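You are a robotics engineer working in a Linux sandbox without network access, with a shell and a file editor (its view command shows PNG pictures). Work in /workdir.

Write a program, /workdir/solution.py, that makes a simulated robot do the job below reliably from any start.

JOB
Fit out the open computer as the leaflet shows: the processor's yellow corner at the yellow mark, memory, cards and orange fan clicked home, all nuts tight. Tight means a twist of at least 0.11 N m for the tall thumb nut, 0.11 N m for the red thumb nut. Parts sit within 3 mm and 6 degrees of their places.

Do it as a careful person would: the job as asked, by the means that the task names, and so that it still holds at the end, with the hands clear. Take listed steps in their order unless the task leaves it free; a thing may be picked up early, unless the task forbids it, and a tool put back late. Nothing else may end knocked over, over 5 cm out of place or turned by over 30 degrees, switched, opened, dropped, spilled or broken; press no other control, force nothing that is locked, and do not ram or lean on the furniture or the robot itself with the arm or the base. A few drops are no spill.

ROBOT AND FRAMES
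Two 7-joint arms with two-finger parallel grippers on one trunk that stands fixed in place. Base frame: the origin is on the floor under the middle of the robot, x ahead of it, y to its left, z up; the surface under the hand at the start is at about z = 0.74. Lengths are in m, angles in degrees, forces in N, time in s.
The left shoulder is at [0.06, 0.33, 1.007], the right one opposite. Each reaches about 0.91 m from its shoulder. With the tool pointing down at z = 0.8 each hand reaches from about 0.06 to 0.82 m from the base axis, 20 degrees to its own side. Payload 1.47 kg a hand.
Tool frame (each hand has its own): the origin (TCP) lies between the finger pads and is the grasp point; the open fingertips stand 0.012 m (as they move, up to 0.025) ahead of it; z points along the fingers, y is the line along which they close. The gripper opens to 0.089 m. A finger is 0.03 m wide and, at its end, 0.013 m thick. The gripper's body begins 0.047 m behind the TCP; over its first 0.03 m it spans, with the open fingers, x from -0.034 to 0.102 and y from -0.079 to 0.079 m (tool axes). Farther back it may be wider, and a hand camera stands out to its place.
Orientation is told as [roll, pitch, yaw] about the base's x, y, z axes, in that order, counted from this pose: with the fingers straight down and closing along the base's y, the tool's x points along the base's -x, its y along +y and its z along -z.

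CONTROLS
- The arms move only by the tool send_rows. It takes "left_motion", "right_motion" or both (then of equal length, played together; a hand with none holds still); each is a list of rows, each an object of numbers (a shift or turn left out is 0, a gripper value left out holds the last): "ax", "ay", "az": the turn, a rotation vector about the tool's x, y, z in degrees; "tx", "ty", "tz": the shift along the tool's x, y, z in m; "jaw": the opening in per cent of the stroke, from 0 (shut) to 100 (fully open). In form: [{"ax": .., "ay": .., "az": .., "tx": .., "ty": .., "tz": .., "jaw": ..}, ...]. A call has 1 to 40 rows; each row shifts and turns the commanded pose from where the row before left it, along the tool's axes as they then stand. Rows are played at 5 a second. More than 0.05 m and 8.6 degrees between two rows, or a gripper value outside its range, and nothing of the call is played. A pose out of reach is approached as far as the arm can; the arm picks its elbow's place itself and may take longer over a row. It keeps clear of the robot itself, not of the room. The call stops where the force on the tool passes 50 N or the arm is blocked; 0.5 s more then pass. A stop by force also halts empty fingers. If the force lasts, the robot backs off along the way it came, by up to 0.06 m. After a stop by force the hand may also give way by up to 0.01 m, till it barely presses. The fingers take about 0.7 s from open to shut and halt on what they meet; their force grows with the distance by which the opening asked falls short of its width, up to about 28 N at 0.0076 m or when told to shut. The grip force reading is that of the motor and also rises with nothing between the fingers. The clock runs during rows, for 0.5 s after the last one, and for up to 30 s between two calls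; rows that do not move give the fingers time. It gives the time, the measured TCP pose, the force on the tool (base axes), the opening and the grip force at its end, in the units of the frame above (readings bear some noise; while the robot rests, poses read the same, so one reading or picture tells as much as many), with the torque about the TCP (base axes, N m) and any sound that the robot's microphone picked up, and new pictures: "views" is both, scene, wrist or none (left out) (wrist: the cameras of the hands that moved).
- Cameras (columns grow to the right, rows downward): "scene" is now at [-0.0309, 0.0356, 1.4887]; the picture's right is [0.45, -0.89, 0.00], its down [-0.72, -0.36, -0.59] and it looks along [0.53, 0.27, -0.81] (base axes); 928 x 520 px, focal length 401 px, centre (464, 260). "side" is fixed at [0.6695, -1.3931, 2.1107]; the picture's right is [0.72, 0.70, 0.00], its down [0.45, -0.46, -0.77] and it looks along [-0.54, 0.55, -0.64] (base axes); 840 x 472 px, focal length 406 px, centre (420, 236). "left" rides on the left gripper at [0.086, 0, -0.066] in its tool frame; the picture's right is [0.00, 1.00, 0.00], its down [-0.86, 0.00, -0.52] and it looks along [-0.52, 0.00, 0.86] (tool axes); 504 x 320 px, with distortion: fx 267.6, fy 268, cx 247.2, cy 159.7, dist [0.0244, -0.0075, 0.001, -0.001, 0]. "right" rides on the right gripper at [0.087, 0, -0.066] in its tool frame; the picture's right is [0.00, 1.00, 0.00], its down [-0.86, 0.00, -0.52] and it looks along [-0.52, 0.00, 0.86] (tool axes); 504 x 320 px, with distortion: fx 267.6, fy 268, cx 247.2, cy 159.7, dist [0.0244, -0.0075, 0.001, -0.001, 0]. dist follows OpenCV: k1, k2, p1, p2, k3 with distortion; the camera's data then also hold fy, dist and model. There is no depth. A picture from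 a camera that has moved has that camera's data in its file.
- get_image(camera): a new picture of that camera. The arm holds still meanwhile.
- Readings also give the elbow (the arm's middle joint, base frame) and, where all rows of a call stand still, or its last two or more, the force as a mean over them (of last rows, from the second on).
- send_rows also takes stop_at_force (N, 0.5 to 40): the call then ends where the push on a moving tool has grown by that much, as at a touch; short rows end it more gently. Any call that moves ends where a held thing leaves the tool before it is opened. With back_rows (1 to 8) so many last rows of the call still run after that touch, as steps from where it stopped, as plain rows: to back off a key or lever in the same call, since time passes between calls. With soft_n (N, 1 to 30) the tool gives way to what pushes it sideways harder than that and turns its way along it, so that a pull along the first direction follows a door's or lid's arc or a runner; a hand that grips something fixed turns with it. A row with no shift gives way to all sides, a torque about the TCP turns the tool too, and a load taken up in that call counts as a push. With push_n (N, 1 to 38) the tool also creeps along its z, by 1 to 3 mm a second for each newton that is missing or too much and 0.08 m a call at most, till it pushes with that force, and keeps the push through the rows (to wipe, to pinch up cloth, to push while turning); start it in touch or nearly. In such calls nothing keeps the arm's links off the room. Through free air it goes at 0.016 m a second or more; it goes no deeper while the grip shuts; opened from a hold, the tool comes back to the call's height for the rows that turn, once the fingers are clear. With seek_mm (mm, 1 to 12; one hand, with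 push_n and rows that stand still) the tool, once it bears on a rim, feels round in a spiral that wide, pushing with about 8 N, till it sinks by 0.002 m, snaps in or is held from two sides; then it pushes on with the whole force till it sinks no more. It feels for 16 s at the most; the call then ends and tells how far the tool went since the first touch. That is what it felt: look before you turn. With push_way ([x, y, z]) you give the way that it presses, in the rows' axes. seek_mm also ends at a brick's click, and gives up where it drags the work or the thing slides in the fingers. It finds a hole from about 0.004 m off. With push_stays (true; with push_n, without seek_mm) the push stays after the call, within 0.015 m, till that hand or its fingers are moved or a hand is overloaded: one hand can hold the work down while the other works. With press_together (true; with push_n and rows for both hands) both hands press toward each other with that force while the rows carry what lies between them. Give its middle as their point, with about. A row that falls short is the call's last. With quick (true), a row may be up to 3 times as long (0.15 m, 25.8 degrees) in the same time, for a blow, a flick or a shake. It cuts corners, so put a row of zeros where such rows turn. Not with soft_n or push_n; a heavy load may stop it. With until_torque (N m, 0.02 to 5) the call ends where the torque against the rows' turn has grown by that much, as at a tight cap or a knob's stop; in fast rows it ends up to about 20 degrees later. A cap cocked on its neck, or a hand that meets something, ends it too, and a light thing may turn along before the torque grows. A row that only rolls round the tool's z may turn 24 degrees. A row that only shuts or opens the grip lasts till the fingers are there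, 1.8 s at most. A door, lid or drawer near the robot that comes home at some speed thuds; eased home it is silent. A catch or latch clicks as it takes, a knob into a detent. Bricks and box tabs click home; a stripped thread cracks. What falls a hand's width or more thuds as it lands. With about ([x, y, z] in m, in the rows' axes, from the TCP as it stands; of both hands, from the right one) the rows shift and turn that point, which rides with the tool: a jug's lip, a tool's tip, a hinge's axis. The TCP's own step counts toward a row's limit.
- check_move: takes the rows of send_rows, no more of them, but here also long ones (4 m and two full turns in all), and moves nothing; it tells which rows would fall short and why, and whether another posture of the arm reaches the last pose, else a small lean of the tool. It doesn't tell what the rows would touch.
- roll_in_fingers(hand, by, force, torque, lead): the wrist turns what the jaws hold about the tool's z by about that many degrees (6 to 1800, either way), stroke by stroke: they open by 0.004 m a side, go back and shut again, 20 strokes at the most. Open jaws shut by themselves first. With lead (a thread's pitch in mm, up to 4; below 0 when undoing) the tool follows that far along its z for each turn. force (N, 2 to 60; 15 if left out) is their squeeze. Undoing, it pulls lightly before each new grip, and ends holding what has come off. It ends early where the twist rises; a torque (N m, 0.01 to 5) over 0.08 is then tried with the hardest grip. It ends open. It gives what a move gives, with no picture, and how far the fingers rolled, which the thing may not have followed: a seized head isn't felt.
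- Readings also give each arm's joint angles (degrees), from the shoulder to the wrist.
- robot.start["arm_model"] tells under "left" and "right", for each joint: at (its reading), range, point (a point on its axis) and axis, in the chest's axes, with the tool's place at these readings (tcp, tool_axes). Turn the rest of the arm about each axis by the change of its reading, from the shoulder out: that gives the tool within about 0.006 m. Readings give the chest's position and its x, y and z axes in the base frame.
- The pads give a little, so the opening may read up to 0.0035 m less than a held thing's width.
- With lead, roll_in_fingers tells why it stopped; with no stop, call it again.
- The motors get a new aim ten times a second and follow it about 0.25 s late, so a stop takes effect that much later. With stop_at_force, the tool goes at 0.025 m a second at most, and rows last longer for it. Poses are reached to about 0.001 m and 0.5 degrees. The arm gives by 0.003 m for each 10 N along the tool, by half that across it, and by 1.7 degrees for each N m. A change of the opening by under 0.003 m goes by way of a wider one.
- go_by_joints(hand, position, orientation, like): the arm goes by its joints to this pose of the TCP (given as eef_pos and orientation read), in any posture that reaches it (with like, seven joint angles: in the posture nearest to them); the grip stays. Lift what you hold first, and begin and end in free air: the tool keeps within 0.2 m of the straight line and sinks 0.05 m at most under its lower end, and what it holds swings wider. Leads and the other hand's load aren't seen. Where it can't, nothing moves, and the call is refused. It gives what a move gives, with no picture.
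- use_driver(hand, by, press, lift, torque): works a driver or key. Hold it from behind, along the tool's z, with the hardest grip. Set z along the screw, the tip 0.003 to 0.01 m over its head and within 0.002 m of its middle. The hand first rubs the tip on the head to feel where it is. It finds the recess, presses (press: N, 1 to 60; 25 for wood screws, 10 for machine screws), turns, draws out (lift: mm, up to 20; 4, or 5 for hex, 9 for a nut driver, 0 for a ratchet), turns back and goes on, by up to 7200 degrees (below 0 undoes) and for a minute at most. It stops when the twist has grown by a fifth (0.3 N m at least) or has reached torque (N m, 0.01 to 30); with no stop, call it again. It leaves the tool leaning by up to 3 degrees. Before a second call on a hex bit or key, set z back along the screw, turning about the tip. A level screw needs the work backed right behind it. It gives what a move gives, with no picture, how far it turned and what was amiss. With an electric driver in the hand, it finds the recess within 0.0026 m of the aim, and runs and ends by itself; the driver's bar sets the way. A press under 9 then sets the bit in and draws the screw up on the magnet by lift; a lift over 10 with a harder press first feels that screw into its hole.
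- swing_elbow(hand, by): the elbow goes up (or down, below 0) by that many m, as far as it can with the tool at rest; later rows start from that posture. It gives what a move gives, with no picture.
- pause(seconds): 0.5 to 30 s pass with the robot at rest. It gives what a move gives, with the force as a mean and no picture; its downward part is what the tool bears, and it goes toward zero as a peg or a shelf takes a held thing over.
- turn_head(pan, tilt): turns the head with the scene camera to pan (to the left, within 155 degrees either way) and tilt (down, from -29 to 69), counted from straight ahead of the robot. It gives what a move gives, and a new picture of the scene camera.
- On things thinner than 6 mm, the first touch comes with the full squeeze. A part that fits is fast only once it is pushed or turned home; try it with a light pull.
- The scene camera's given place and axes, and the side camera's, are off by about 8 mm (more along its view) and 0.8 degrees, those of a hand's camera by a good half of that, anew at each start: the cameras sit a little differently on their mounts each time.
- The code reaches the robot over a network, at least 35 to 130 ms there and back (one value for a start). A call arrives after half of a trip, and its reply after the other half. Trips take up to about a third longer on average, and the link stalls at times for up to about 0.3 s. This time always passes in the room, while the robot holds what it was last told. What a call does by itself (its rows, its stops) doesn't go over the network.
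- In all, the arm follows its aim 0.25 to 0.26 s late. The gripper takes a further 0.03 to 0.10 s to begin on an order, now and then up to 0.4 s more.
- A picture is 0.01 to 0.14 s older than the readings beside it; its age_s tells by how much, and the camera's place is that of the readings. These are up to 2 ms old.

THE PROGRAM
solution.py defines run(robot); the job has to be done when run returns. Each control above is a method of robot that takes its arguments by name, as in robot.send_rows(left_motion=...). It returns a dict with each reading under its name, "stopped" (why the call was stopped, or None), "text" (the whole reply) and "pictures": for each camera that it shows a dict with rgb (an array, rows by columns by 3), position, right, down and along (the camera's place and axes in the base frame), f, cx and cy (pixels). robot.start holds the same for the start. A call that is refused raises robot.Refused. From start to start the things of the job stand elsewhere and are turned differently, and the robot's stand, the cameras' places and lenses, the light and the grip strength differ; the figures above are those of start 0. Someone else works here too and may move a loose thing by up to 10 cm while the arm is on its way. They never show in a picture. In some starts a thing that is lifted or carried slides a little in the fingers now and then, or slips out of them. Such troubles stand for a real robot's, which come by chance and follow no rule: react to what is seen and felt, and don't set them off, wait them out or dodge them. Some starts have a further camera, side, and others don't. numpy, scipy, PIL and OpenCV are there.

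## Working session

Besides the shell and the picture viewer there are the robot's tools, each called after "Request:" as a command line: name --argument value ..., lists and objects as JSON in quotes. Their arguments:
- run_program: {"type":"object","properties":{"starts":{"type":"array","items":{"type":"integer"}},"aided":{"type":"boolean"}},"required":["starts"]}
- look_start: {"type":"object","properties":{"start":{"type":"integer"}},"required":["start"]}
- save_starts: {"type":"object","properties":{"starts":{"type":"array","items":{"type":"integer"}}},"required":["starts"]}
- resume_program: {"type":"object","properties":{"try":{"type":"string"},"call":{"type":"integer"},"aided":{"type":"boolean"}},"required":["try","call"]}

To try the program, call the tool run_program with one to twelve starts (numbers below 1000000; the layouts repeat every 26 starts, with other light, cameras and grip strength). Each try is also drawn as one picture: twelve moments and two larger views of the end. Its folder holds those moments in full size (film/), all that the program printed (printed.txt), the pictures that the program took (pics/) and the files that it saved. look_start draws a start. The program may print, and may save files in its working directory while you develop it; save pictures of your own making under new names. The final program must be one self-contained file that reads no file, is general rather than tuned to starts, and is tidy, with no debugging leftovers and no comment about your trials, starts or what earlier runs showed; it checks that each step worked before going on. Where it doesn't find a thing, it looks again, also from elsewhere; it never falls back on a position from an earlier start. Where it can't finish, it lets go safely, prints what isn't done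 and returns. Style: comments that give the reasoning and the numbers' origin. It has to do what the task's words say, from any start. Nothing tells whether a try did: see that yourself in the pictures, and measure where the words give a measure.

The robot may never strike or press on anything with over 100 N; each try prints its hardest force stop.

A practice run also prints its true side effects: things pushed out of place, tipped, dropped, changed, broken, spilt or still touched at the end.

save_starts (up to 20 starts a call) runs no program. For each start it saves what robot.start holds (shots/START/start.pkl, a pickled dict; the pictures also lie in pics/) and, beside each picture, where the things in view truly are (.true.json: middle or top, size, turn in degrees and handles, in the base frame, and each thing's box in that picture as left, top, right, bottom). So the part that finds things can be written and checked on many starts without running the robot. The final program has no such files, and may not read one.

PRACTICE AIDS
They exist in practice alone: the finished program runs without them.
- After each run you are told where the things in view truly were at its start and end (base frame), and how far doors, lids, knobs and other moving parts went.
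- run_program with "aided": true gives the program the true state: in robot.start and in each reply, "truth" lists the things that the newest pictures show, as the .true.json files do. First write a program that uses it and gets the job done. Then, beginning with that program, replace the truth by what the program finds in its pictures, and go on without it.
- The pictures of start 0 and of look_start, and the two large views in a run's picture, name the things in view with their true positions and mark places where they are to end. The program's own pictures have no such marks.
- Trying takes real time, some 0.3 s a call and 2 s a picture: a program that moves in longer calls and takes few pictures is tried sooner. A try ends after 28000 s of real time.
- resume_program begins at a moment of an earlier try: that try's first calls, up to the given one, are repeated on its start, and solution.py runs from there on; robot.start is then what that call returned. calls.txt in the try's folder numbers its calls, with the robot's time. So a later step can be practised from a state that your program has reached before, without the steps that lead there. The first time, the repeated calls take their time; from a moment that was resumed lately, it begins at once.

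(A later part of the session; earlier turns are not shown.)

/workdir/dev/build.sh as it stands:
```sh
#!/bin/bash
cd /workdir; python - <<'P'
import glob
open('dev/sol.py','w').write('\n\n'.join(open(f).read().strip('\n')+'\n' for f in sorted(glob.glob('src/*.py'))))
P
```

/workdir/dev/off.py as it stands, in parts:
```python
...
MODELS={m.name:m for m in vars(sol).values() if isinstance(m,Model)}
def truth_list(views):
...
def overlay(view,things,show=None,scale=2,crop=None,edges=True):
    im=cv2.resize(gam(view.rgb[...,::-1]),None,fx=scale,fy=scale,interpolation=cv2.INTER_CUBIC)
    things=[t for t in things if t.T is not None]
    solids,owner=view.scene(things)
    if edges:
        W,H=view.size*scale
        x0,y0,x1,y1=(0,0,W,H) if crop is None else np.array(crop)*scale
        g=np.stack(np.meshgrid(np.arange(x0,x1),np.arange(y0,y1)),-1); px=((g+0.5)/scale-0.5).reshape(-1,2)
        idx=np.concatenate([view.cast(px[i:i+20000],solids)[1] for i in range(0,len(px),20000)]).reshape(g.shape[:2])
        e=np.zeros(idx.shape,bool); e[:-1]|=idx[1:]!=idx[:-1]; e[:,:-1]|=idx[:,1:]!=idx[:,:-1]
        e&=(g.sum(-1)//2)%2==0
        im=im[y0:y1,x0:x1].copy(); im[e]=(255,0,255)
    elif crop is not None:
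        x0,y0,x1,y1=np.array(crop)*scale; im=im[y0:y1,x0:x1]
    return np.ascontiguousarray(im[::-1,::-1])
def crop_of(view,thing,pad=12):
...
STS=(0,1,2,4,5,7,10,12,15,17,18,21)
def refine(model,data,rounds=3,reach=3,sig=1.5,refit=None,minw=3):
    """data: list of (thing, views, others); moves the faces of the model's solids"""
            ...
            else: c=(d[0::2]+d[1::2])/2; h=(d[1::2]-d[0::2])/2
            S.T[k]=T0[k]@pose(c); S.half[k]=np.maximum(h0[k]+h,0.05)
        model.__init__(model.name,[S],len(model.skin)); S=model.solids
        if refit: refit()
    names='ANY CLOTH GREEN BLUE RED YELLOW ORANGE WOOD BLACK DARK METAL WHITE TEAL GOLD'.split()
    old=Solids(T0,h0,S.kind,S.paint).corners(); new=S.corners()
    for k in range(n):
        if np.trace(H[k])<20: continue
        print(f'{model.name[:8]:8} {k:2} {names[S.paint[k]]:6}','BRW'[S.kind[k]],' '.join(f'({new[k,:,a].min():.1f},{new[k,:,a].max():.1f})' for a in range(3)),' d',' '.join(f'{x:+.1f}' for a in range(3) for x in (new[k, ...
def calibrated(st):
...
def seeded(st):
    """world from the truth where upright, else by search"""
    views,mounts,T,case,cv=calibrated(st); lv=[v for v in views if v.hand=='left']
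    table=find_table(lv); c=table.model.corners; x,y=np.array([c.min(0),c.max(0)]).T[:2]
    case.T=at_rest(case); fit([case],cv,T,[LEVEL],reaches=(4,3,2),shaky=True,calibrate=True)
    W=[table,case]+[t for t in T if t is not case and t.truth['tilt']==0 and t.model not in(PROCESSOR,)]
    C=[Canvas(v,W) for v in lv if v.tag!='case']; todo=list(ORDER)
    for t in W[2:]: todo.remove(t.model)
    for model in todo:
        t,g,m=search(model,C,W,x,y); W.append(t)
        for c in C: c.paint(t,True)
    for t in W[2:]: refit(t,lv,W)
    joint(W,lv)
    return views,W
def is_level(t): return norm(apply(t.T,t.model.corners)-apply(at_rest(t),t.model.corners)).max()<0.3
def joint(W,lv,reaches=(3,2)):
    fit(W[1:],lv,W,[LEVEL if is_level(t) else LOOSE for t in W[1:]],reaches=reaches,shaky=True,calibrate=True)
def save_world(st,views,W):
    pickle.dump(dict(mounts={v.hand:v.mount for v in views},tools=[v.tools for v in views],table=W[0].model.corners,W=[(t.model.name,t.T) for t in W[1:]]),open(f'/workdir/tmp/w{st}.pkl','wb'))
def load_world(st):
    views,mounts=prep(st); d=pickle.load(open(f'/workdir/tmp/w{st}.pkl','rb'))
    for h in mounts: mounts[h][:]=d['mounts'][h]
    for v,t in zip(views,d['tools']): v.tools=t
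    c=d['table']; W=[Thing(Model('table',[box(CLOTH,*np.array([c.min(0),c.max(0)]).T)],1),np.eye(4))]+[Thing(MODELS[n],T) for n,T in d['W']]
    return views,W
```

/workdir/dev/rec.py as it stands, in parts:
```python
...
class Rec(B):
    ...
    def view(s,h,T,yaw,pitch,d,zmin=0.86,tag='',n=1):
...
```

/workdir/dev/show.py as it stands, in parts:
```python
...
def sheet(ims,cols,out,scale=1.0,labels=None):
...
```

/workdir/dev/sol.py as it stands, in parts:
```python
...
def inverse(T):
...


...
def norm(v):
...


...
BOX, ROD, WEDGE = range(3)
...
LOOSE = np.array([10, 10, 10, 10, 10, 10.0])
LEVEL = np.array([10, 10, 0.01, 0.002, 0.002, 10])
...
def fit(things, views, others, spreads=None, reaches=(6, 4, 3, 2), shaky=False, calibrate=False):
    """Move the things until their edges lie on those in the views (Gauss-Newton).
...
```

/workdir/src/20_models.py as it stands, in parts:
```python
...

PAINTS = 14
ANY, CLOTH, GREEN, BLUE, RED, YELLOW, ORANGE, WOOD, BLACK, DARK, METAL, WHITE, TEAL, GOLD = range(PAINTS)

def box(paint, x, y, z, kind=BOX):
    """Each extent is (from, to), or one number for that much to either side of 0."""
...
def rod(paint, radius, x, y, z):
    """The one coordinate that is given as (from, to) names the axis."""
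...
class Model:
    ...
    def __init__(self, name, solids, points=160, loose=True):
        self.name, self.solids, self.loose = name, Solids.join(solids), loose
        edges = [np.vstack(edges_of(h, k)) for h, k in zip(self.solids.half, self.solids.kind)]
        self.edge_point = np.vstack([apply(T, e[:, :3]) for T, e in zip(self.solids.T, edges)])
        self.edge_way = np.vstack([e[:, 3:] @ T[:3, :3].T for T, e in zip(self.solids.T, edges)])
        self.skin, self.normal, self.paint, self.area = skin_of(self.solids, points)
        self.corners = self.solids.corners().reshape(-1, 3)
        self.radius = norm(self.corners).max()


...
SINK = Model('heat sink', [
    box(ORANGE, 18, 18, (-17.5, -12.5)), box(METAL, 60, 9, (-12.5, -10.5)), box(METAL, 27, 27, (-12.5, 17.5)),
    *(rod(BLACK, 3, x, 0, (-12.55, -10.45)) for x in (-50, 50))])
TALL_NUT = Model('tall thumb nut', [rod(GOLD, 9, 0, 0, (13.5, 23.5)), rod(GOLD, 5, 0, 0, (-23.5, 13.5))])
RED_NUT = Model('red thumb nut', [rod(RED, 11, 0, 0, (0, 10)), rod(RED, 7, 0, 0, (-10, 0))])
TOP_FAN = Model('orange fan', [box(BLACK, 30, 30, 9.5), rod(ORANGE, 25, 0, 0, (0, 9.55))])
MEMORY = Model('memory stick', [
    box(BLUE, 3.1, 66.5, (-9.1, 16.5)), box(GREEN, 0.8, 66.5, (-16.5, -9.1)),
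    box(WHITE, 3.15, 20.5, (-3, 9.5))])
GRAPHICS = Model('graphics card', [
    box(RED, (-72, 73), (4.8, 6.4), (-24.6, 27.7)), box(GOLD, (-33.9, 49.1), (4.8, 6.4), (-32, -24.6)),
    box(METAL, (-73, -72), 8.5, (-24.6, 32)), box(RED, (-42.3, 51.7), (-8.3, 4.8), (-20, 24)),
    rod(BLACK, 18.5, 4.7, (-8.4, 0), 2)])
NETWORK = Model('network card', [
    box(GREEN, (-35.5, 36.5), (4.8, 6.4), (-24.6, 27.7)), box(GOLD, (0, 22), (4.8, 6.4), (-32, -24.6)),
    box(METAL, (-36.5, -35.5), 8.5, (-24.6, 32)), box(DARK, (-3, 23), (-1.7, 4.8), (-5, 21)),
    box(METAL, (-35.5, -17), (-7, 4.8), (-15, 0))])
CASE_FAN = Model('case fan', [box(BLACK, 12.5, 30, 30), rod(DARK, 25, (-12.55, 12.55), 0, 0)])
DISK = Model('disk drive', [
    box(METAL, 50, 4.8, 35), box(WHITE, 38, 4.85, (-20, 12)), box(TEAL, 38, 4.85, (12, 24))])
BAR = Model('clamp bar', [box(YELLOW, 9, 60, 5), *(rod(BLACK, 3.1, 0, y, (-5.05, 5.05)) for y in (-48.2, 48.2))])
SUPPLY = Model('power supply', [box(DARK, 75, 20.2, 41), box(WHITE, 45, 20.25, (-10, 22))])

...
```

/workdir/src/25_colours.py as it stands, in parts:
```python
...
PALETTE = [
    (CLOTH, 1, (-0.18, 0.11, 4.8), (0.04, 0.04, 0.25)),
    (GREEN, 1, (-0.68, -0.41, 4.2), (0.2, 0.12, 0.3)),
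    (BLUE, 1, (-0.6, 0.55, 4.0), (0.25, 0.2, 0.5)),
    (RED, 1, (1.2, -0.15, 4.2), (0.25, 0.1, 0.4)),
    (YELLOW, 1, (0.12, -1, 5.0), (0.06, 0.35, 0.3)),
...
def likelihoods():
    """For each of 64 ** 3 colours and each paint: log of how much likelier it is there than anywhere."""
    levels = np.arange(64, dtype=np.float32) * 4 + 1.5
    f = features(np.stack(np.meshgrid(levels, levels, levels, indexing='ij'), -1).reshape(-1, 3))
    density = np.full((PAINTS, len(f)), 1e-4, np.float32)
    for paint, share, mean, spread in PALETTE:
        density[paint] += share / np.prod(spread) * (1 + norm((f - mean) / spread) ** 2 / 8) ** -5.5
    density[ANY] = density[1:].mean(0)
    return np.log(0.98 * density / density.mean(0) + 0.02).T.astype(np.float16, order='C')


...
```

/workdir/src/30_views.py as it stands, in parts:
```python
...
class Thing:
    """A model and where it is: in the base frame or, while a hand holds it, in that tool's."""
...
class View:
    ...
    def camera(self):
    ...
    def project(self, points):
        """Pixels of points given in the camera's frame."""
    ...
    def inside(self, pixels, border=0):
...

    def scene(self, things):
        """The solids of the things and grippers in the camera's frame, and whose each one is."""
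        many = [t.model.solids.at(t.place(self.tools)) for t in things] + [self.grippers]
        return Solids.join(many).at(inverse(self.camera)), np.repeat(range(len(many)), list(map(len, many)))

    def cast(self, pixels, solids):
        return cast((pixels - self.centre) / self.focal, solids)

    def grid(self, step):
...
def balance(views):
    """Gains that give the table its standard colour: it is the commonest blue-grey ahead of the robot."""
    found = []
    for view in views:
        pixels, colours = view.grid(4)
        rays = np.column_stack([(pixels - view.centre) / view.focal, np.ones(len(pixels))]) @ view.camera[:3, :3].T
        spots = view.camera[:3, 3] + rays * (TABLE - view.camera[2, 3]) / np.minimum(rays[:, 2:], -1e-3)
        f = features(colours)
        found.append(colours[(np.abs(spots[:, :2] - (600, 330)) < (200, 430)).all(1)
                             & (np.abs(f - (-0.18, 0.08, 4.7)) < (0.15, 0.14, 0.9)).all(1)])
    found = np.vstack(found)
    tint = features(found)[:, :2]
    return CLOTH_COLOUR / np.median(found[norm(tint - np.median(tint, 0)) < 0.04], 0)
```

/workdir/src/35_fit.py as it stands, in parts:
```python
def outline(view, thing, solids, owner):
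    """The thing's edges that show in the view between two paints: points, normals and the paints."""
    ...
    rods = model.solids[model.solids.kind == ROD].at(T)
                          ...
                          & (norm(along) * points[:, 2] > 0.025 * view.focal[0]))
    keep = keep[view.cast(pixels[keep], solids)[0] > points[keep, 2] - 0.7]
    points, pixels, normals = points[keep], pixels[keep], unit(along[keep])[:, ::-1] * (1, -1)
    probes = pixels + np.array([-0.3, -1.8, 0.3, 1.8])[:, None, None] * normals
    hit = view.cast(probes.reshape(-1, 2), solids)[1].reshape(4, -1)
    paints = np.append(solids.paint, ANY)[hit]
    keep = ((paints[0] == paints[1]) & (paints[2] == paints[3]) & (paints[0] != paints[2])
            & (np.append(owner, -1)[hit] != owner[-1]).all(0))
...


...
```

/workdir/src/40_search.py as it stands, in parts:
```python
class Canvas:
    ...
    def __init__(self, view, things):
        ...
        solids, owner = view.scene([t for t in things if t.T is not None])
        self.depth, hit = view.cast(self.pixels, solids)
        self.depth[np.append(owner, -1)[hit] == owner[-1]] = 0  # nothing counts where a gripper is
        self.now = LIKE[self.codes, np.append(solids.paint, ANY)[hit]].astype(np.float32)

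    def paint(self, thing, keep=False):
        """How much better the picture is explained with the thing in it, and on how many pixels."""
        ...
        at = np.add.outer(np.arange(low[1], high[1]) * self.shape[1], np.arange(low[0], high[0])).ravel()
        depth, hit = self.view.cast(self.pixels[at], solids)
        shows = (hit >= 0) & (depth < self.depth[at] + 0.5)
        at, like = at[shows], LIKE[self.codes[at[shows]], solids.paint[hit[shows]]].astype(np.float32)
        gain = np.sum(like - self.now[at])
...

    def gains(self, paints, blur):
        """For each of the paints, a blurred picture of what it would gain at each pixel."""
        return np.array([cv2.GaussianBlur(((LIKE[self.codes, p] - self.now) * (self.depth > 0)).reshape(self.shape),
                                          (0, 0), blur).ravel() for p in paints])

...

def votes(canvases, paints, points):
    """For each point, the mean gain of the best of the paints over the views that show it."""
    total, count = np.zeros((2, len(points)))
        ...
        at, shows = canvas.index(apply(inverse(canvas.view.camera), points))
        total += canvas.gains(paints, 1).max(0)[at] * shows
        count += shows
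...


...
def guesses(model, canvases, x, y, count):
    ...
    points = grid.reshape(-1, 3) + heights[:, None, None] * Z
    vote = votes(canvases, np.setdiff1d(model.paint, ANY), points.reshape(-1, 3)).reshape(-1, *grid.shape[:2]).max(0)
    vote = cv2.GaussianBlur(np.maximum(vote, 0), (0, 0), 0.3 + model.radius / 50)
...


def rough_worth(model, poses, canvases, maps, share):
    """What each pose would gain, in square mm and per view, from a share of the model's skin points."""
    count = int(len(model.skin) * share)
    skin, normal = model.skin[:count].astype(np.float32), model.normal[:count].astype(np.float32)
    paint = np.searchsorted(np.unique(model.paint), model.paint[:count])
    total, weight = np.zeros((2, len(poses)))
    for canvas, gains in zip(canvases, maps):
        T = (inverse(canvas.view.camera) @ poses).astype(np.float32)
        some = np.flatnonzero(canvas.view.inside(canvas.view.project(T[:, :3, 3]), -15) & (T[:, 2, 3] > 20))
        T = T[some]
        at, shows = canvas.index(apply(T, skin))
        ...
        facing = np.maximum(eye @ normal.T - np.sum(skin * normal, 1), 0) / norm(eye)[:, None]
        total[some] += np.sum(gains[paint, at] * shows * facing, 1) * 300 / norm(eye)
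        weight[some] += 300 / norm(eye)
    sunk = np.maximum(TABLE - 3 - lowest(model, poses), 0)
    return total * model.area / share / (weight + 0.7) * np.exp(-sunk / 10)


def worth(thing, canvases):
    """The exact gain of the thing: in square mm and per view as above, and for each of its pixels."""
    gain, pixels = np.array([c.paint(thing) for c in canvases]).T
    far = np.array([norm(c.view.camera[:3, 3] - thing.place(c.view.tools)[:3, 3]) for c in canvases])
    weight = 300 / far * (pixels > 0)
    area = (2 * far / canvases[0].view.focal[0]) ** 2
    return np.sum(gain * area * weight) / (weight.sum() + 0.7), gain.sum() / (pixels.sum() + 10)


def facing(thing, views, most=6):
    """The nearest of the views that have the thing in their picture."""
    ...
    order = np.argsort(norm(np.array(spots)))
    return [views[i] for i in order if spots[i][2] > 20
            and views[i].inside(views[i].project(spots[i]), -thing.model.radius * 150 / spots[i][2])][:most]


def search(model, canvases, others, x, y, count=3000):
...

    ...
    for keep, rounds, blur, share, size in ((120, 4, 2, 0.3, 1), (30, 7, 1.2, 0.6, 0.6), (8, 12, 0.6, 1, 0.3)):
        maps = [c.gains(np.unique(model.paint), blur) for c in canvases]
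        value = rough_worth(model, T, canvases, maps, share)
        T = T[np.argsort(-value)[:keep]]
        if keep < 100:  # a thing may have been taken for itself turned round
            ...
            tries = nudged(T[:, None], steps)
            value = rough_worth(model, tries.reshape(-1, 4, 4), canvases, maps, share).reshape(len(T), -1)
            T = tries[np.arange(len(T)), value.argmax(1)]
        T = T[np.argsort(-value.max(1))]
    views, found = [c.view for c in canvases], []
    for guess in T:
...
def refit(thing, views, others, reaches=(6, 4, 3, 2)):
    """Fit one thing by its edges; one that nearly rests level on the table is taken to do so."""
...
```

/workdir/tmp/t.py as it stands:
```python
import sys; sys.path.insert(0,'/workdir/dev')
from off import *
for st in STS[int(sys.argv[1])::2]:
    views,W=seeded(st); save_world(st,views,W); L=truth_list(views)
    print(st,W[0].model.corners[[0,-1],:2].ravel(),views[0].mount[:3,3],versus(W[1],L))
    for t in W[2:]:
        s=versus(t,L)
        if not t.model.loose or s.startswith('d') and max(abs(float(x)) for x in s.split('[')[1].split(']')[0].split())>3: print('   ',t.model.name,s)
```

```bash
cd /workdir && python - <<'P'
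s=open('/workdir/src/40_search.py').read()
s=s.replace('''    """What each pose would gain, in square mm and per view, from a share of the model's skin points."""''','''    """What each pose would gain, by a share of the model's skin points, and how well it is seen."""''')
s=s.replace("        some = np.flatnonzero(canvas.view.inside(canvas.view.project(T[:, :3, 3]), -15) & (T[:, 2, 3] > 20))\n","        some = np.flatnonzero(canvas.view.may_show(T[:, :3, 3], model.radius))\n")
s=s.replace("weight[some] += 300 / norm(eye)","weight[some] += 300 / norm(eye) * shows.mean(1)")
s=s.replace("return total * model.area / share / (weight + 0.7) * np.exp(-sunk / 10)","return total * np.exp(-sunk / 10), np.sqrt(weight + 1)")
s=s.replace('''        value = rough_worth(model, T, canvases, maps, share)
        T = T[np.argsort(-value)[:keep]]''','''        T = T[np.argsort(-np.divide(*rough_worth(model, T, canvases, maps, share)))[:keep]]''')
s=s.replace('''            value = rough_worth(model, tries.reshape(-1, 4, 4), canvases, maps, share).reshape(len(T), -1)
            T = tries[np.arange(len(T)), value.argmax(1)]
        T = T[np.argsort(-value.max(1))]
''','''            value = rough_worth(model, tries.reshape(-1, 4, 4), canvases, maps, share)[0]
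            T = tries[np.arange(len(T)), value.reshape(len(T), -1).argmax(1)]
    T = T[np.argsort(-np.divide(*rough_worth(model, T, canvases, maps, share)))]
''')
s=s.replace('''    """The exact gain of the thing: in square mm and per view as above, and for each of its pixels."""''','''    """The exact gain of the thing: in all, tempered by how well it is seen, and for each pixel."""''')
s=s.replace('''    weight = 300 / far * (pixels > 0)
    area = (2 * far / canvases[0].view.focal[0]) ** 2
    return np.sum(gain * area * weight) / (weight.sum() + 0.7), gain.sum() / (pixels.sum() + 10)''','''    weight = 300 / far * np.minimum(pixels * far ** 2 / (np.max(pixels * far ** 2) + 1) * 3, 1)
    return np.sum(gain * far) / np.sqrt(weight.sum() + 1), gain.sum() / (pixels.sum() + 10)''')
s=s.replace('''    return [views[i] for i in order if spots[i][2] > 20
            and views[i].inside(views[i].project(spots[i]), -thing.model.radius * 150 / spots[i][2])][:most]''','''    return [views[i] for i in order if views[i].may_show(spots[i], thing.model.radius / 2)][:most]''')
open('/workdir/src/40_search.py','w').write(s)
s=open('/workdir/src/30_views.py').read()
s=s.replace('''    def scene(self''','''    def may_show(self, middle, radius):
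        """Whether a ball in the camera's frame reaches into the picture."""
        slack = radius * self.focal[0] / np.maximum(middle[..., 2:], 1)
        return (middle[..., 2] > 20) & self.inside(self.project(middle), -slack)

    def scene(self''')
open('/workdir/src/30_views.py','w').write(s)
s=open('/workdir/dev/off.py').read()
s=s.replace('''    for t in W[2:]: refit(t,lv,W)
    joint(W,lv)
''','''    for t in W[2:]:
        if hasattr(t,'truth'): fit([t],facing(t,lv),W,[PIN],(4,3,2))
    joint(W,lv)
''').replace("[LEVEL if is_level(t) else LOOSE for t in W[1:]]","[PIN if is_level(t) or hasattr(t,'truth') else LOOSE for t in W[1:]]")
s+="PIN=LEVEL\n"
s=s.replace("W=[(t.model.name,t.T) for t in W[1:]]","W=[(t.model.name,t.T,getattr(t,'truth',None)) for t in W[1:]]").replace("[Thing(MODELS[n],T) for n,T in d['W']]\n","[Thing(MODELS[n],T) for n,T,l in d['W']]\n    for t,(n,T,l) in zip(W[1:],d['W']):\n        if l: t.truth=l\n")
open('/workdir/dev/off.py','w').write(s)
P
time (python tmp/t.py 0 > tmp/o0 & python tmp/t.py 1 > tmp/o1; wait); cat tmp/o0 tmp/o1 | grep -v 'peg board\|rack at'
```

```text
0 [298. -58. 882. 862.] [ 87.26   2.56 -63.37] d [  0.09  -0.88 -47.  ] yaw -88/-88 tilt 0/0
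    leaflet at [685.33 469.65 740.  ] yaw -1.1 tilt 0
    network card d [  2.35  -6.23 -12.25] yaw -108/58 tilt 84/90
2 [ 394. -106.  986.  814.] [ 91.58   0.34 -72.47] d [  0.46  -0.61 -47.  ] yaw -90/-90 tilt 0/0
    disk drive d [3.14 0.79 0.  ] yaw -85/-85 tilt 0/0
    leaflet at [797.96 384.19 740.  ] yaw -0.2 tilt 0
5 [ 242. -106.  834.  806.] [ 85.76   1.68 -61.19] d [ -0.15   0.08 -47.  ] yaw -90/-90 tilt 0/0
    leaflet at [647.41 410.85 740.  ] yaw -0.4 tilt 0
10 [ 242. -106.  834.  806.] [ 86.42   4.19 -69.68] d [ -0.16  -0.56 -47.  ] yaw -90/-90 tilt 0/0
    leaflet at [645.37 385.96 740.  ] yaw -0.1 tilt 0
    red thumb nut d [ 65.31 -97.86  15.68] yaw 14/143 tilt 169/0
15 [ 298. -162.  882.  758.] [ 89.43   2.61 -70.28] d [  0.61  -0.33 -47.  ] yaw -87/-87 tilt 0/0
    leaflet at [695.39 356.04 740.  ] yaw -1.3 tilt 0
18 [ 298. -106.  882.  806.] [ 82.38  -1.15 -65.06] d [ -0.15   0.32 -47.  ] yaw 90/90 tilt 0/0
    leaflet at [682.96 401.38 740.  ] yaw 0.1 tilt 0
    graphics card d [-0.19  2.48  8.89] yaw -4/176 tilt 83/91
    network card d [  16.72 -408.73    4.  ] yaw -0/115 tilt 12/11
1 [ 346. -114.  938.  806.] [ 85.85  -0.13 -60.  ] d [  0.44  -0.6  -47.  ] yaw -91/-92 tilt 0/0
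    leaflet at [735.21 448.41 740.  ] yaw -1.1 tilt 0
4 [ 298. -162.  890.  758.] [ 89.54  -0.46 -57.92] d [ -0.26  -0.79 -47.  ] yaw -95/-95 tilt 0/0
    leaflet at [695.53 334.31 740.  ] yaw -0.0 tilt 0
    red thumb nut d [ -45.07 -145.58    0.  ] yaw -114/-143 tilt 180/0
7 [ 346. -162.  938.  758.] [ 88.54   1.47 -71.56] d [  0.77   0.17 -47.  ] yaw -85/-86 tilt 0/0
    leaflet at [737.96 347.68 740.  ] yaw -1.0 tilt 0
12 [ 346. -114.  938.  806.] [ 83.75  -1.66 -69.39] d [  0.19  -0.66 -47.  ] yaw -95/-96 tilt 0/0
    leaflet at [744.22 383.69 740.  ] yaw 0.6 tilt 0
    processor d [ 1.77 -3.12  0.25] yaw 180/180 tilt 0/0
17 [ 394. -106.  986.  814.] [ 88.75  -0.95 -70.46] d [  1.31   0.1  -47.  ] yaw -90/-91 tilt 0/0
    leaflet at [796.62 388.07 740.  ] yaw -0.6 tilt 0
    network card d [-0.79 -0.85  3.08] yaw 13/13 tilt 92/90
21 [ 298. -162.  882.  758.] [ 87.62  -0.41 -66.  ] d [  0.58  -0.54 -47.  ] yaw -90/-91 tilt 0/0
    leaflet at [688.37 338.46 740.  ] yaw -0.4 tilt 0
    processor d [ 52.36 385.03  43.76] yaw 89/136 tilt 140/0
real	1m36.228s
user	3m8.734s
sys	0m1.286s
```

```bash
cd /workdir && cat > tmp/r.py <<'E'
import sys; sys.path.insert(0,'/workdir/dev')
from off import *
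worlds={st:load_world(st) for st in STS}
def good(t,L):
    if not t.model.loose: return True
    c=[l for l in L if l['name']==t.model.name]
    return hasattr(t,'truth') or any(norm(np.array(l['centre'])*1e3-t.T[:3,3])<4 for l in c)
ims=[]
for name in sys.argv[2:]:
    model=getattr(sol,name); data=[]
    for st,(views,W) in worlds.items():
        lv=[v for v in views if v.hand=='left']; L=truth_list(views)
        data+=[(t,facing(t,lv,5),W) for t in W if t.model is model and good(t,L)]
    data=data[:14]
    def rf():
        for t,vs,W in data: fit([t],vs,W,[LEVEL if hasattr(t,'truth') or not t.model.loose else LOOSE],(3,))
    if int(sys.argv[1]): refine(model,data,rounds=int(sys.argv[1]),reach=4,refit=rf,minw=1.5)
    for t,vs,W in data[::max(1,len(data)//4)][:4]:
        v=vs[len(ims)%2]; c=crop_of(v,t,6); im=overlay(v,W,scale=4,crop=c); ims.append(cv2.resize(im,None,fx=380/max(im.shape[1],im.shape[0]*1.25),fy=380/max(im.shape[1],im.shape[0]*1.25),interpolation=cv2.INTER_AREA if max(im.shape)>400 else cv2.INTER_LINEAR))
sheet(ims,4,'tmp/a.png')
E
time python tmp/r.py 4 DISK MEMORY GRAPHICS NETWORK
```

```text
disk dri  0 METAL  B (-50.0,49.8) (-4.7,4.2) (-35.0,34.6)  d -0.0 -0.2 +0.1 -0.6 -0.0 -0.4 1196
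disk dri  1 WHITE  B (-37.1,36.3) (-5.0,4.5) (-20.1,13.2)  d +0.9 -1.7 -0.2 -0.4 -0.1 +1.2 944
disk dri  2 TEAL   B (-37.2,36.5) (-4.3,4.9) (11.8,24.9)  d +0.8 -1.5 +0.5 +0.0 -0.2 +0.9 403
memory s  0 BLUE   B (-3.0,2.8) (-65.3,65.6) (-7.2,16.6)  d +0.1 -0.3 +1.2 -0.9 +1.9 +0.1 1384
memory s  2 WHITE  B (-3.2,3.1) (-20.3,20.5) (-3.1,11.0)  d -0.1 -0.0 +0.2 +0.0 -0.1 +1.5 459
graphics  0 RED    B (-72.7,73.0) (4.8,6.4) (-24.5,27.8)  d -0.7 +0.0 +0.0 -0.0 +0.1 +0.1 1281
graphics  1 GOLD   B (-34.5,48.7) (4.9,5.0) (-32.1,-24.3)  d -0.6 -0.4 +0.1 -1.4 -0.1 +0.3 623
graphics  2 METAL  B (-72.9,-72.1) (-9.1,7.4) (-24.8,32.1)  d +0.1 -0.1 -0.6 -1.1 -0.2 +0.1 216
graphics  3 RED    B (-41.8,52.3) (-8.1,4.8) (-19.8,25.6)  d +0.5 +0.6 +0.2 +0.0 +0.2 +1.6 391
graphics  4 BLACK  R (-13.9,23.2) (-8.1,0.0) (-16.6,20.5)  d -0.1 +0.0 +0.3 +0.0 -0.1 +0.0 113
network   0 GREEN  B (-35.4,36.5) (4.9,6.6) (-24.9,28.5)  d +0.1 -0.0 +0.1 +0.2 -0.3 +0.8 809
network   1 GOLD   B (1.7,23.0) (5.5,6.5) (-32.2,-24.6)  d +1.7 +1.0 +0.7 +0.1 -0.2 +0.0 87
network   2 METAL  B (-36.0,-35.3) (-8.7,7.9) (-23.4,32.9)  d +0.5 +0.2 -0.2 -0.6 +1.2 +0.9 152
network   3 DARK   B (-1.9,24.0) (-1.3,5.1) (-2.2,23.3)  d +1.1 +1.0 +0.4 +0.3 +2.8 +2.3 172
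network   4 METAL  B (-35.5,-17.7) (-7.8,3.6) (-12.2,1.2)  d -0.0 -0.7 -0.8 -1.2 +2.8 +1.2 123
real	0m14.819s
user	0m13.396s
sys	0m1.522s
```

View /workdir/tmp/a.png

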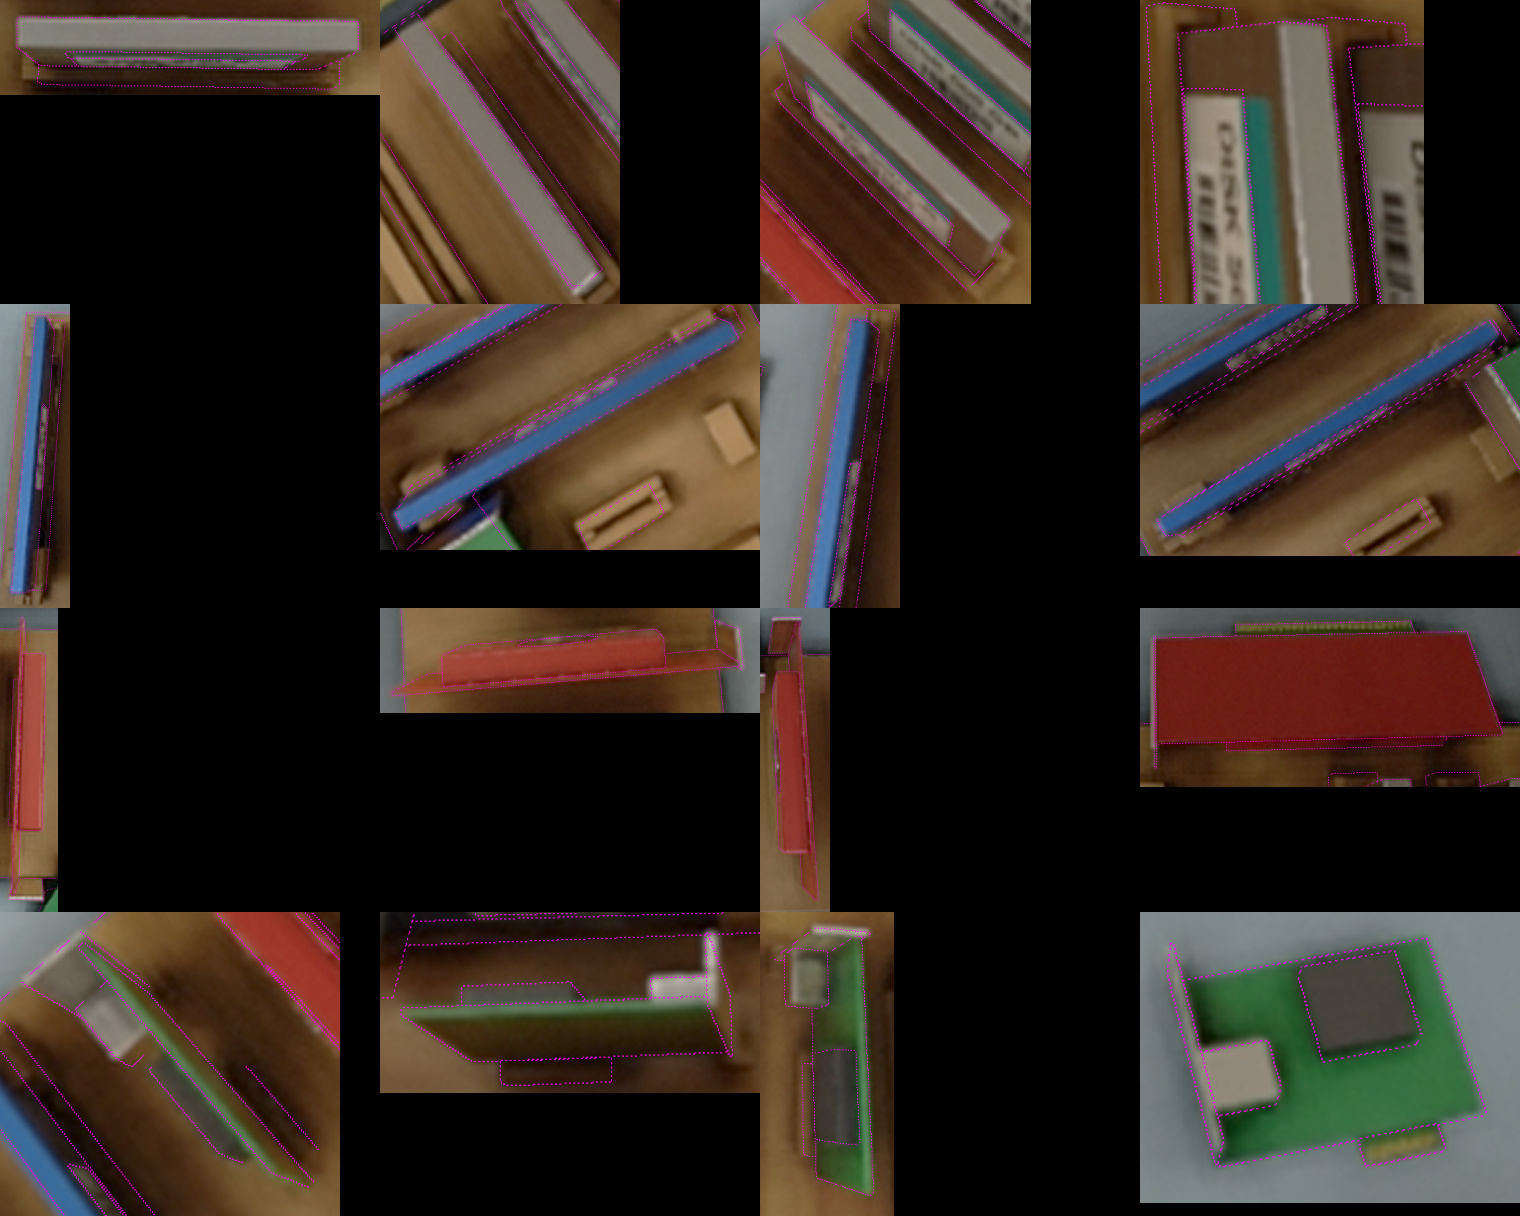

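```bash
cd /workdir && python - <<'P'
def sub(f,*pairs):
    s=open(f).read()
    for a,b in zip(pairs[::2],pairs[1::2]):
        assert a in s,(f,a); s=s.replace(a,b)
    open(f,'w').write(s)
sub('src/20_models.py',
'''PAINTS = 14
ANY, CLOTH, GREEN, BLUE, RED, YELLOW, ORANGE, WOOD, BLACK, DARK, METAL, WHITE, TEAL, GOLD = range(PAINTS)''',
'''# A paint looks different where it faces up and where it faces sideways, so it has two shades.
SHADES, SIDE = 28, 1
ANY, CLOTH, GREEN, BLUE, RED, YELLOW, ORANGE, WOOD, BLACK, DARK, METAL, WHITE, TEAL, GOLD = range(0, SHADES, 2)''',
"box(BLUE, 3.1, 66.5, (-9.1, 16.5)), box(GREEN, 0.8, 66.5, (-16.5, -9.1)),\n    box(WHITE, 3.15, 20.5, (-3, 9.5))","box(BLUE, 3.1, 66.2, (-9, 16.5)), box(GREEN, 0.8, 66.2, (-16.5, -9)),\n    box(WHITE, 3.15, 20.5, (-3, 9.8))",
"box(METAL, (-73, -72), 8.5, (-24.6, 32)), box(RED, (-42.3, 51.7), (-8.3, 4.8), (-20, 24))","box(METAL, (-73, -72), (-8.7, 8), (-24.6, 32)), box(RED, (-42, 52), (-8.3, 4.8), (-20, 24.6))",
"box(GREEN, (-35.5, 36.5), (4.8, 6.4), (-24.6, 27.7)), box(GOLD, (0, 22), (4.8, 6.4), (-32, -24.6)),","box(GREEN, (-35.5, 36.5), (4.8, 6.4), (-24.6, 28)), box(GOLD, (2, 23.2), (4.8, 6.4), (-32, -24.6)),",
"box(METAL, (-36.5, -35.5), 8.5, (-24.6, 32)), box(DARK, (-3, 23), (-1.7, 4.8), (-5, 21)),\n    box(METAL, (-35.5, -17), (-7, 4.8), (-15, 0))","box(METAL, (-36.5, -35.5), (-8.7, 8), (-24.6, 32)), box(DARK, (-1.9, 24), (-1.6, 4.8), (-2.4, 23.3)),\n    box(METAL, (-35.5, -17.7), (-7.8, 4.8), (-12.3, 1.2))",
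"box(METAL, 50, 4.8, 35), box(WHITE, 38, 4.85, (-20, 12)), box(TEAL, 38, 4.85, (12, 24))","box(METAL, 50, 4.7, 35), box(WHITE, 36, 4.75, (-20, 13)), box(TEAL, 36, 4.75, (13, 25))")
sub('src/30_views.py','''    def cast(self, pixels, solids):
        return cast((pixels - self.centre) / self.focal, solids)
''','''    def rays(self, pixels):
        return np.column_stack([(pixels - self.centre) / self.focal, np.ones(len(pixels))])

    def render(self, pixels, solids):
        """Depth, index and shade of the solid at each pixel."""
        rays, back = self.rays(pixels), inverse(solids.T)
        depth, hit = cast(rays, solids)
        p = (np.einsum('nij,nj->ni', back[hit, :3, :3], rays * depth[:, None]) + back[hit, :3, 3]) / solids.half[hit]
        normal = p * ((np.abs(p) > 0.999) | ((solids.kind[hit] == ROD) & (np.abs(p[:, 2]) < 0.999))[:, None] * (X + Y > 0))
        up = np.einsum('ni,ni->n', normal, (back[:, :3, :3] @ self.camera[2, :3])[hit])
        return depth, hit, np.where(hit < 0, ANY, solids.paint[hit] + (up < 0.55))
''',"rays = np.column_stack([(pixels - view.centre) / view.focal, np.ones(len(pixels))]) @ view.camera[:3, :3].T","rays = view.rays(pixels) @ view.camera[:3, :3].T")
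sub('src/35_fit.py',"view.cast(pixels[keep], solids)[0]","cast(view.rays(pixels[keep]), solids)[0]",
'''    hit = view.cast(probes.reshape(-1, 2), solids)[1].reshape(4, -1)
    paints = np.append(solids.paint, ANY)[hit]
''','''    _, hit, paints = (a.reshape(4, -1) for a in view.render(probes.reshape(-1, 2), solids))
''',"paints","shades")
sub('src/40_search.py',"self.depth, hit = view.cast(self.pixels, solids)","self.depth, hit, shade = view.render(self.pixels, solids)",
"LIKE[self.codes, np.append(solids.paint, ANY)[hit]]","LIKE[self.codes, shade]",
"depth, hit = self.view.cast(self.pixels[at], solids)","depth, hit, shade = self.view.render(self.pixels[at], solids)",
"solids.paint[hit[shows]]","shade[shows]",
"def gains(self, paints, blur):\n        \"\"\"For each of the paints","def gains(self, shades, blur):\n        \"\"\"For each of the shades","for p in paints])","for p in shades])",
"def votes(canvases, paints, points):\n    \"\"\"For each point, the mean gain of the best of the paints","def votes(canvases, shades, points):\n    \"\"\"For each point, the mean gain of the best of the shades","canvas.gains(paints, 1)","canvas.gains(shades, 1)",
"np.setdiff1d(model.paint, ANY)","model.shades","c.gains(np.unique(model.paint), blur)","c.gains(model.shades, blur)",
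"    paint = np.searchsorted(np.unique(model.paint), model.paint[:count])\n","    shade = np.searchsorted(model.shades, model.paint[:count]) + (poses[:, 2, :3] @ normal.T < 0.55)\n","gains[paint, at]","gains[shade[some], at]")
sub('src/20_models.py',"        self.corners = ","        self.shades = np.union1d(self.paint, self.paint + SIDE)\n        self.corners = ")
sub('src/25_colours.py',"(PAINTS, len(f))","(SHADES, len(f))","    density[ANY] = density[1:].mean(0)\n","    density[1::2] = density[::2]\n    density[:CLOTH] = density[CLOTH:].mean(0)\n","each paint:","each shade:","for paint, share, mean, spread in PALETTE:\n        density[paint]","for shade, share, mean, spread in PALETTE:\n        density[shade]")
sub('dev/off.py',"view.cast(px[i:i+20000],solids)[1]","cast(view.rays(px[i:i+20000]),solids)[1]","names[S.paint[k]]","names[S.paint[k]//2]")
P
cat > dev/sub.py <<'E'
def sub(f,*pairs):
    f='/workdir/'+f; s=open(f).read()
    for a,b in zip(pairs[::2],pairs[1::2]):
        assert a in s,(f,a); s=s.replace(a,b)
    open(f,'w').write(s)
E
time python tmp/r.py 4 SINK TOP_FAN CASE_FAN SUPPLY
```

```text
heat sin  1 METAL  B (-60.2,60.0) (-9.2,9.1) (-12.0,-10.5)  d -0.2 +0.0 -0.2 +0.1 +0.5 +0.0 840
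heat sin  2 METAL  B (-26.7,26.9) (-26.8,27.0) (-10.1,17.9)  d +0.3 -0.1 +0.2 +0.0 +2.4 +0.4 1025
heat sin  3 BLACK  R (-52.8,-47.6) (-2.6,2.5) (-12.6,-10.5)  d +0.2 -0.6 +0.4 -0.5 +0.0 -0.0 667
orange f  0 BLACK  B (-29.9,29.5) (-29.5,29.7) (-9.5,9.1)  d +0.1 -0.5 +0.5 -0.3 +0.0 -0.4 1553
orange f  1 ORANGE R (-26.7,27.4) (-27.0,27.1) (0.0,10.2)  d -1.7 +2.4 -2.0 +2.1 +0.0 +0.7 1413
case fan  0 BLACK  B (-11.7,12.2) (-29.2,29.1) (-29.9,29.3)  d +0.8 -0.3 +0.8 -0.9 +0.1 -0.7 1763
case fan  1 DARK   R (-12.0,12.5) (-23.6,23.0) (-21.7,25.0)  d +0.5 -0.0 +1.4 -2.0 +3.3 -0.0 43
power su  0 DARK   B (-74.6,74.6) (-19.9,19.8) (-41.0,41.2)  d +0.4 -0.4 +0.3 -0.4 -0.0 +0.2 1761
power su  1 WHITE  B (-43.5,43.8) (-20.2,20.3) (-13.1,26.9)  d +1.5 -1.2 +0.1 +0.0 -3.1 +4.9 403
real	0m14.618s
user	0m13.058s
sys	0m1.759s
```

View /workdir/tmp/a.png

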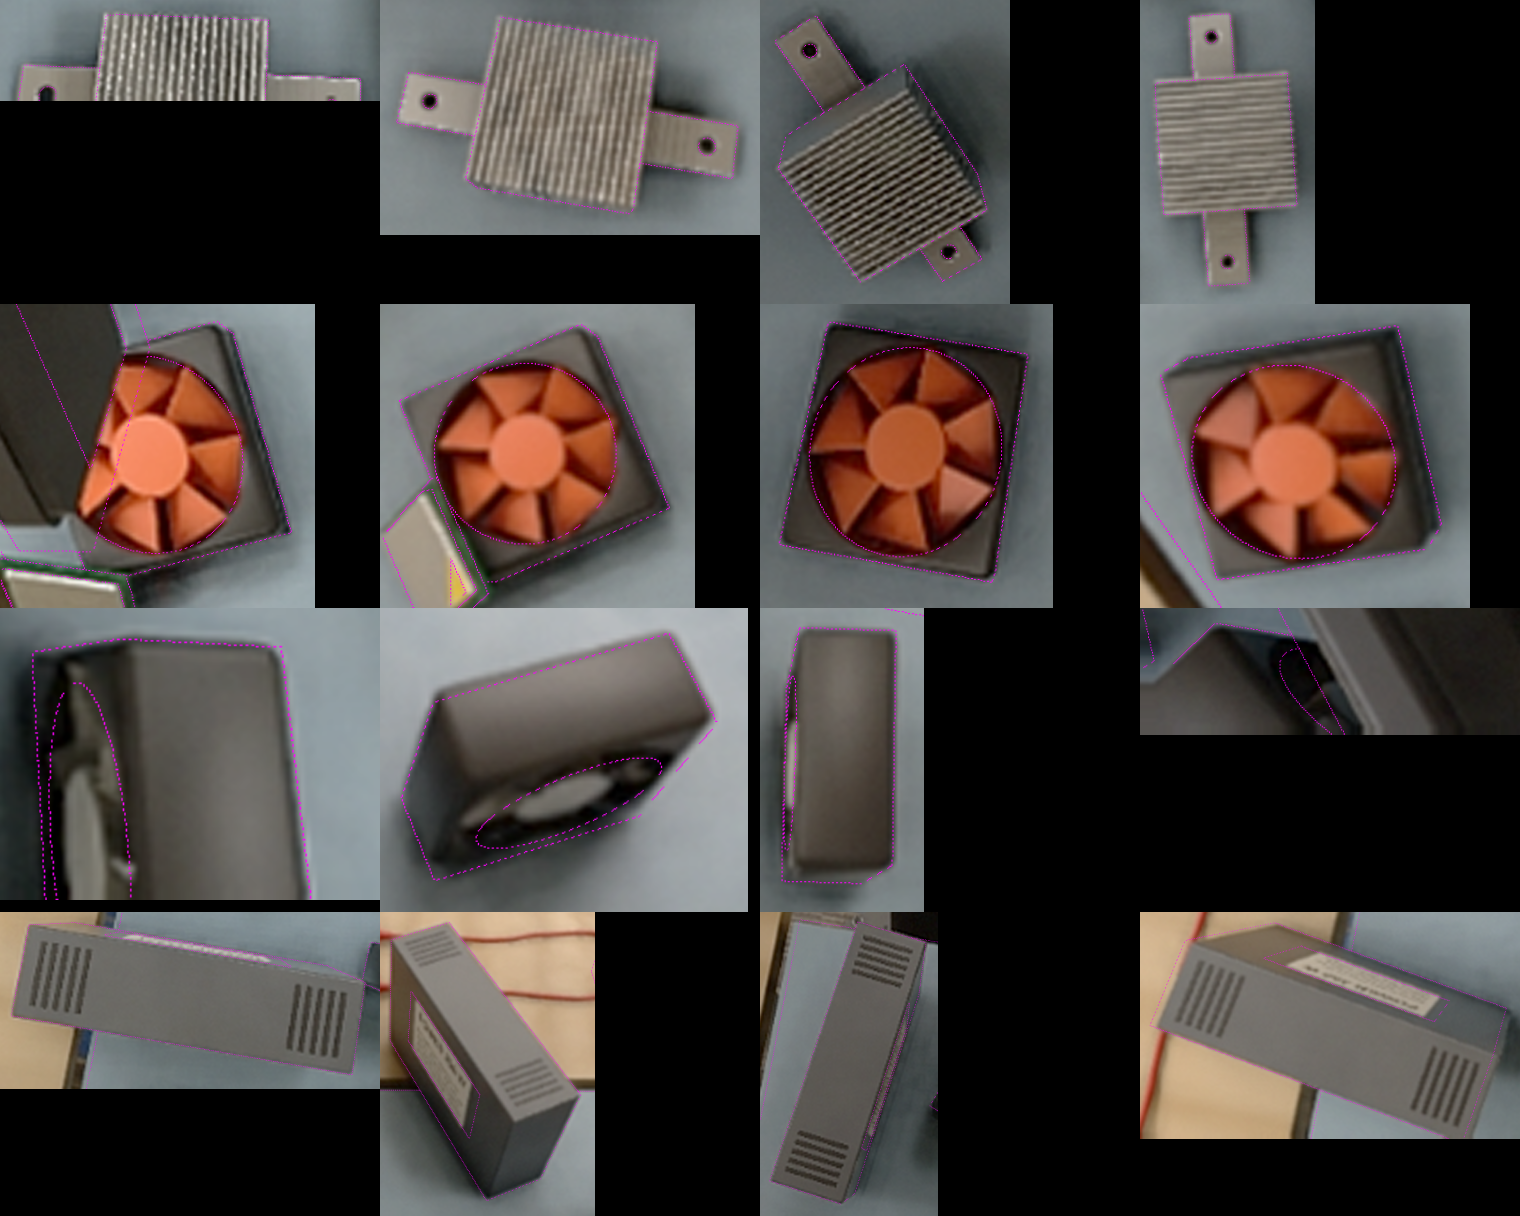

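```bash
cd /workdir && python - <<'P'
import sys; sys.path.insert(0,'dev')
from sub import sub
sub('src/20_models.py',"box(METAL, 60, 9, (-12.5, -10.5)), box(METAL, 27, 27, (-12.5, 17.5))","box(METAL, 60, 9, (-12.5, -10.5)), box(METAL, 27, 27, (-11, 17.6))",
"rod(BLACK, 3, x, 0,","rod(BLACK, 2.6, x, 0,",
"[box(BLACK, 30, 30, 9.5), rod(ORANGE, 25, 0, 0, (0, 9.55))]","[box(BLACK, 29.7, 29.7, (-9.5, 9.2)), rod(ORANGE, 27, 0, 0, (0, 9.4))]",
"[box(BLACK, 12.5, 30, 30), rod(DARK, 25, (-12.55, 12.55), 0, 0)]","[box(BLACK, 12.2, 29.5, 29.6), rod(METAL, 11.5, (-12.4, 12.4), 0, 0)]",
"[box(DARK, 75, 20.2, 41), box(WHITE, 45, 20.25, (-10, 22))]","[box(DARK, 74.8, 20, 41), box(WHITE, 38, 20.05, (-13, 27))]")
P
python tmp/r.py 4 SUPPLY CASE_FAN; time python tmp/r.py 4 PROCESSOR TALL_NUT RED_NUT BAR
```

```text
power su  0 DARK   B (-74.6,74.6) (-19.9,19.8) (-41.0,41.2)  d +0.2 -0.2 +0.1 -0.2 +0.0 +0.2 1762
power su  1 WHITE  B (-35.6,35.4) (-20.6,20.5) (-12.7,27.0)  d +2.4 -2.6 -0.5 +0.5 +0.3 -0.0 374
case fan  0 BLACK  B (-11.8,12.1) (-29.2,29.1) (-29.8,29.2)  d +0.4 -0.1 +0.3 -0.4 -0.2 -0.4 1841
case fan  1 METAL  R (-11.6,12.2) (-11.6,11.5) (-11.3,11.8)  d +0.8 -0.2 -0.1 +0.0 +0.2 +0.3 485
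processo  0 GREEN  B (-19.0,18.8) (-19.2,18.5) (-2.6,-1.5)  d -0.0 -0.2 -0.2 -0.5 -0.4 -0.7 279
processo  1 METAL  B (-17.0,16.5) (-16.8,16.3) (-0.0,1.9)  d -0.5 +0.0 -0.3 -0.2 +0.7 -0.4 376
processo  2 YELLOW W (-16.8,-4.0) (-16.4,-3.3) (1.8,2.1)  d -0.8 +1.0 -0.4 +1.7 -0.2 -0.2 160
tall thu  0 GOLD   R (-8.7,8.6) (-8.7,8.7) (12.1,22.7)  d +0.3 -0.4 +0.3 -0.3 -1.4 -0.8 1587
tall thu  1 GOLD   R (-5.1,5.2) (-5.2,5.1) (-23.4,13.5)  d -0.1 +0.2 -0.2 +0.1 +0.1 +0.0 652
red thum  0 RED    R (-10.4,10.4) (-10.5,10.3) (-0.6,9.2)  d +0.6 -0.6 +0.5 -0.7 -0.6 -0.8 1137
red thum  1 RED    R (-6.6,6.6) (-6.5,6.7) (-9.9,0.0)  d +0.4 -0.4 +0.5 -0.3 +0.1 +0.0 156
clamp ba  0 YELLOW B (-9.0,9.0) (-60.1,59.9) (-5.3,4.9)  d +0.0 -0.0 -0.1 -0.1 -0.3 -0.1 1012
clamp ba  1 BLACK  R (-2.8,2.7) (-51.0,-45.5) (-5.0,4.9)  d +0.3 -0.4 +0.3 -0.4 +0.0 -0.1 276
real	0m11.056s
user	0m10.745s
sys	0m0.511s
```

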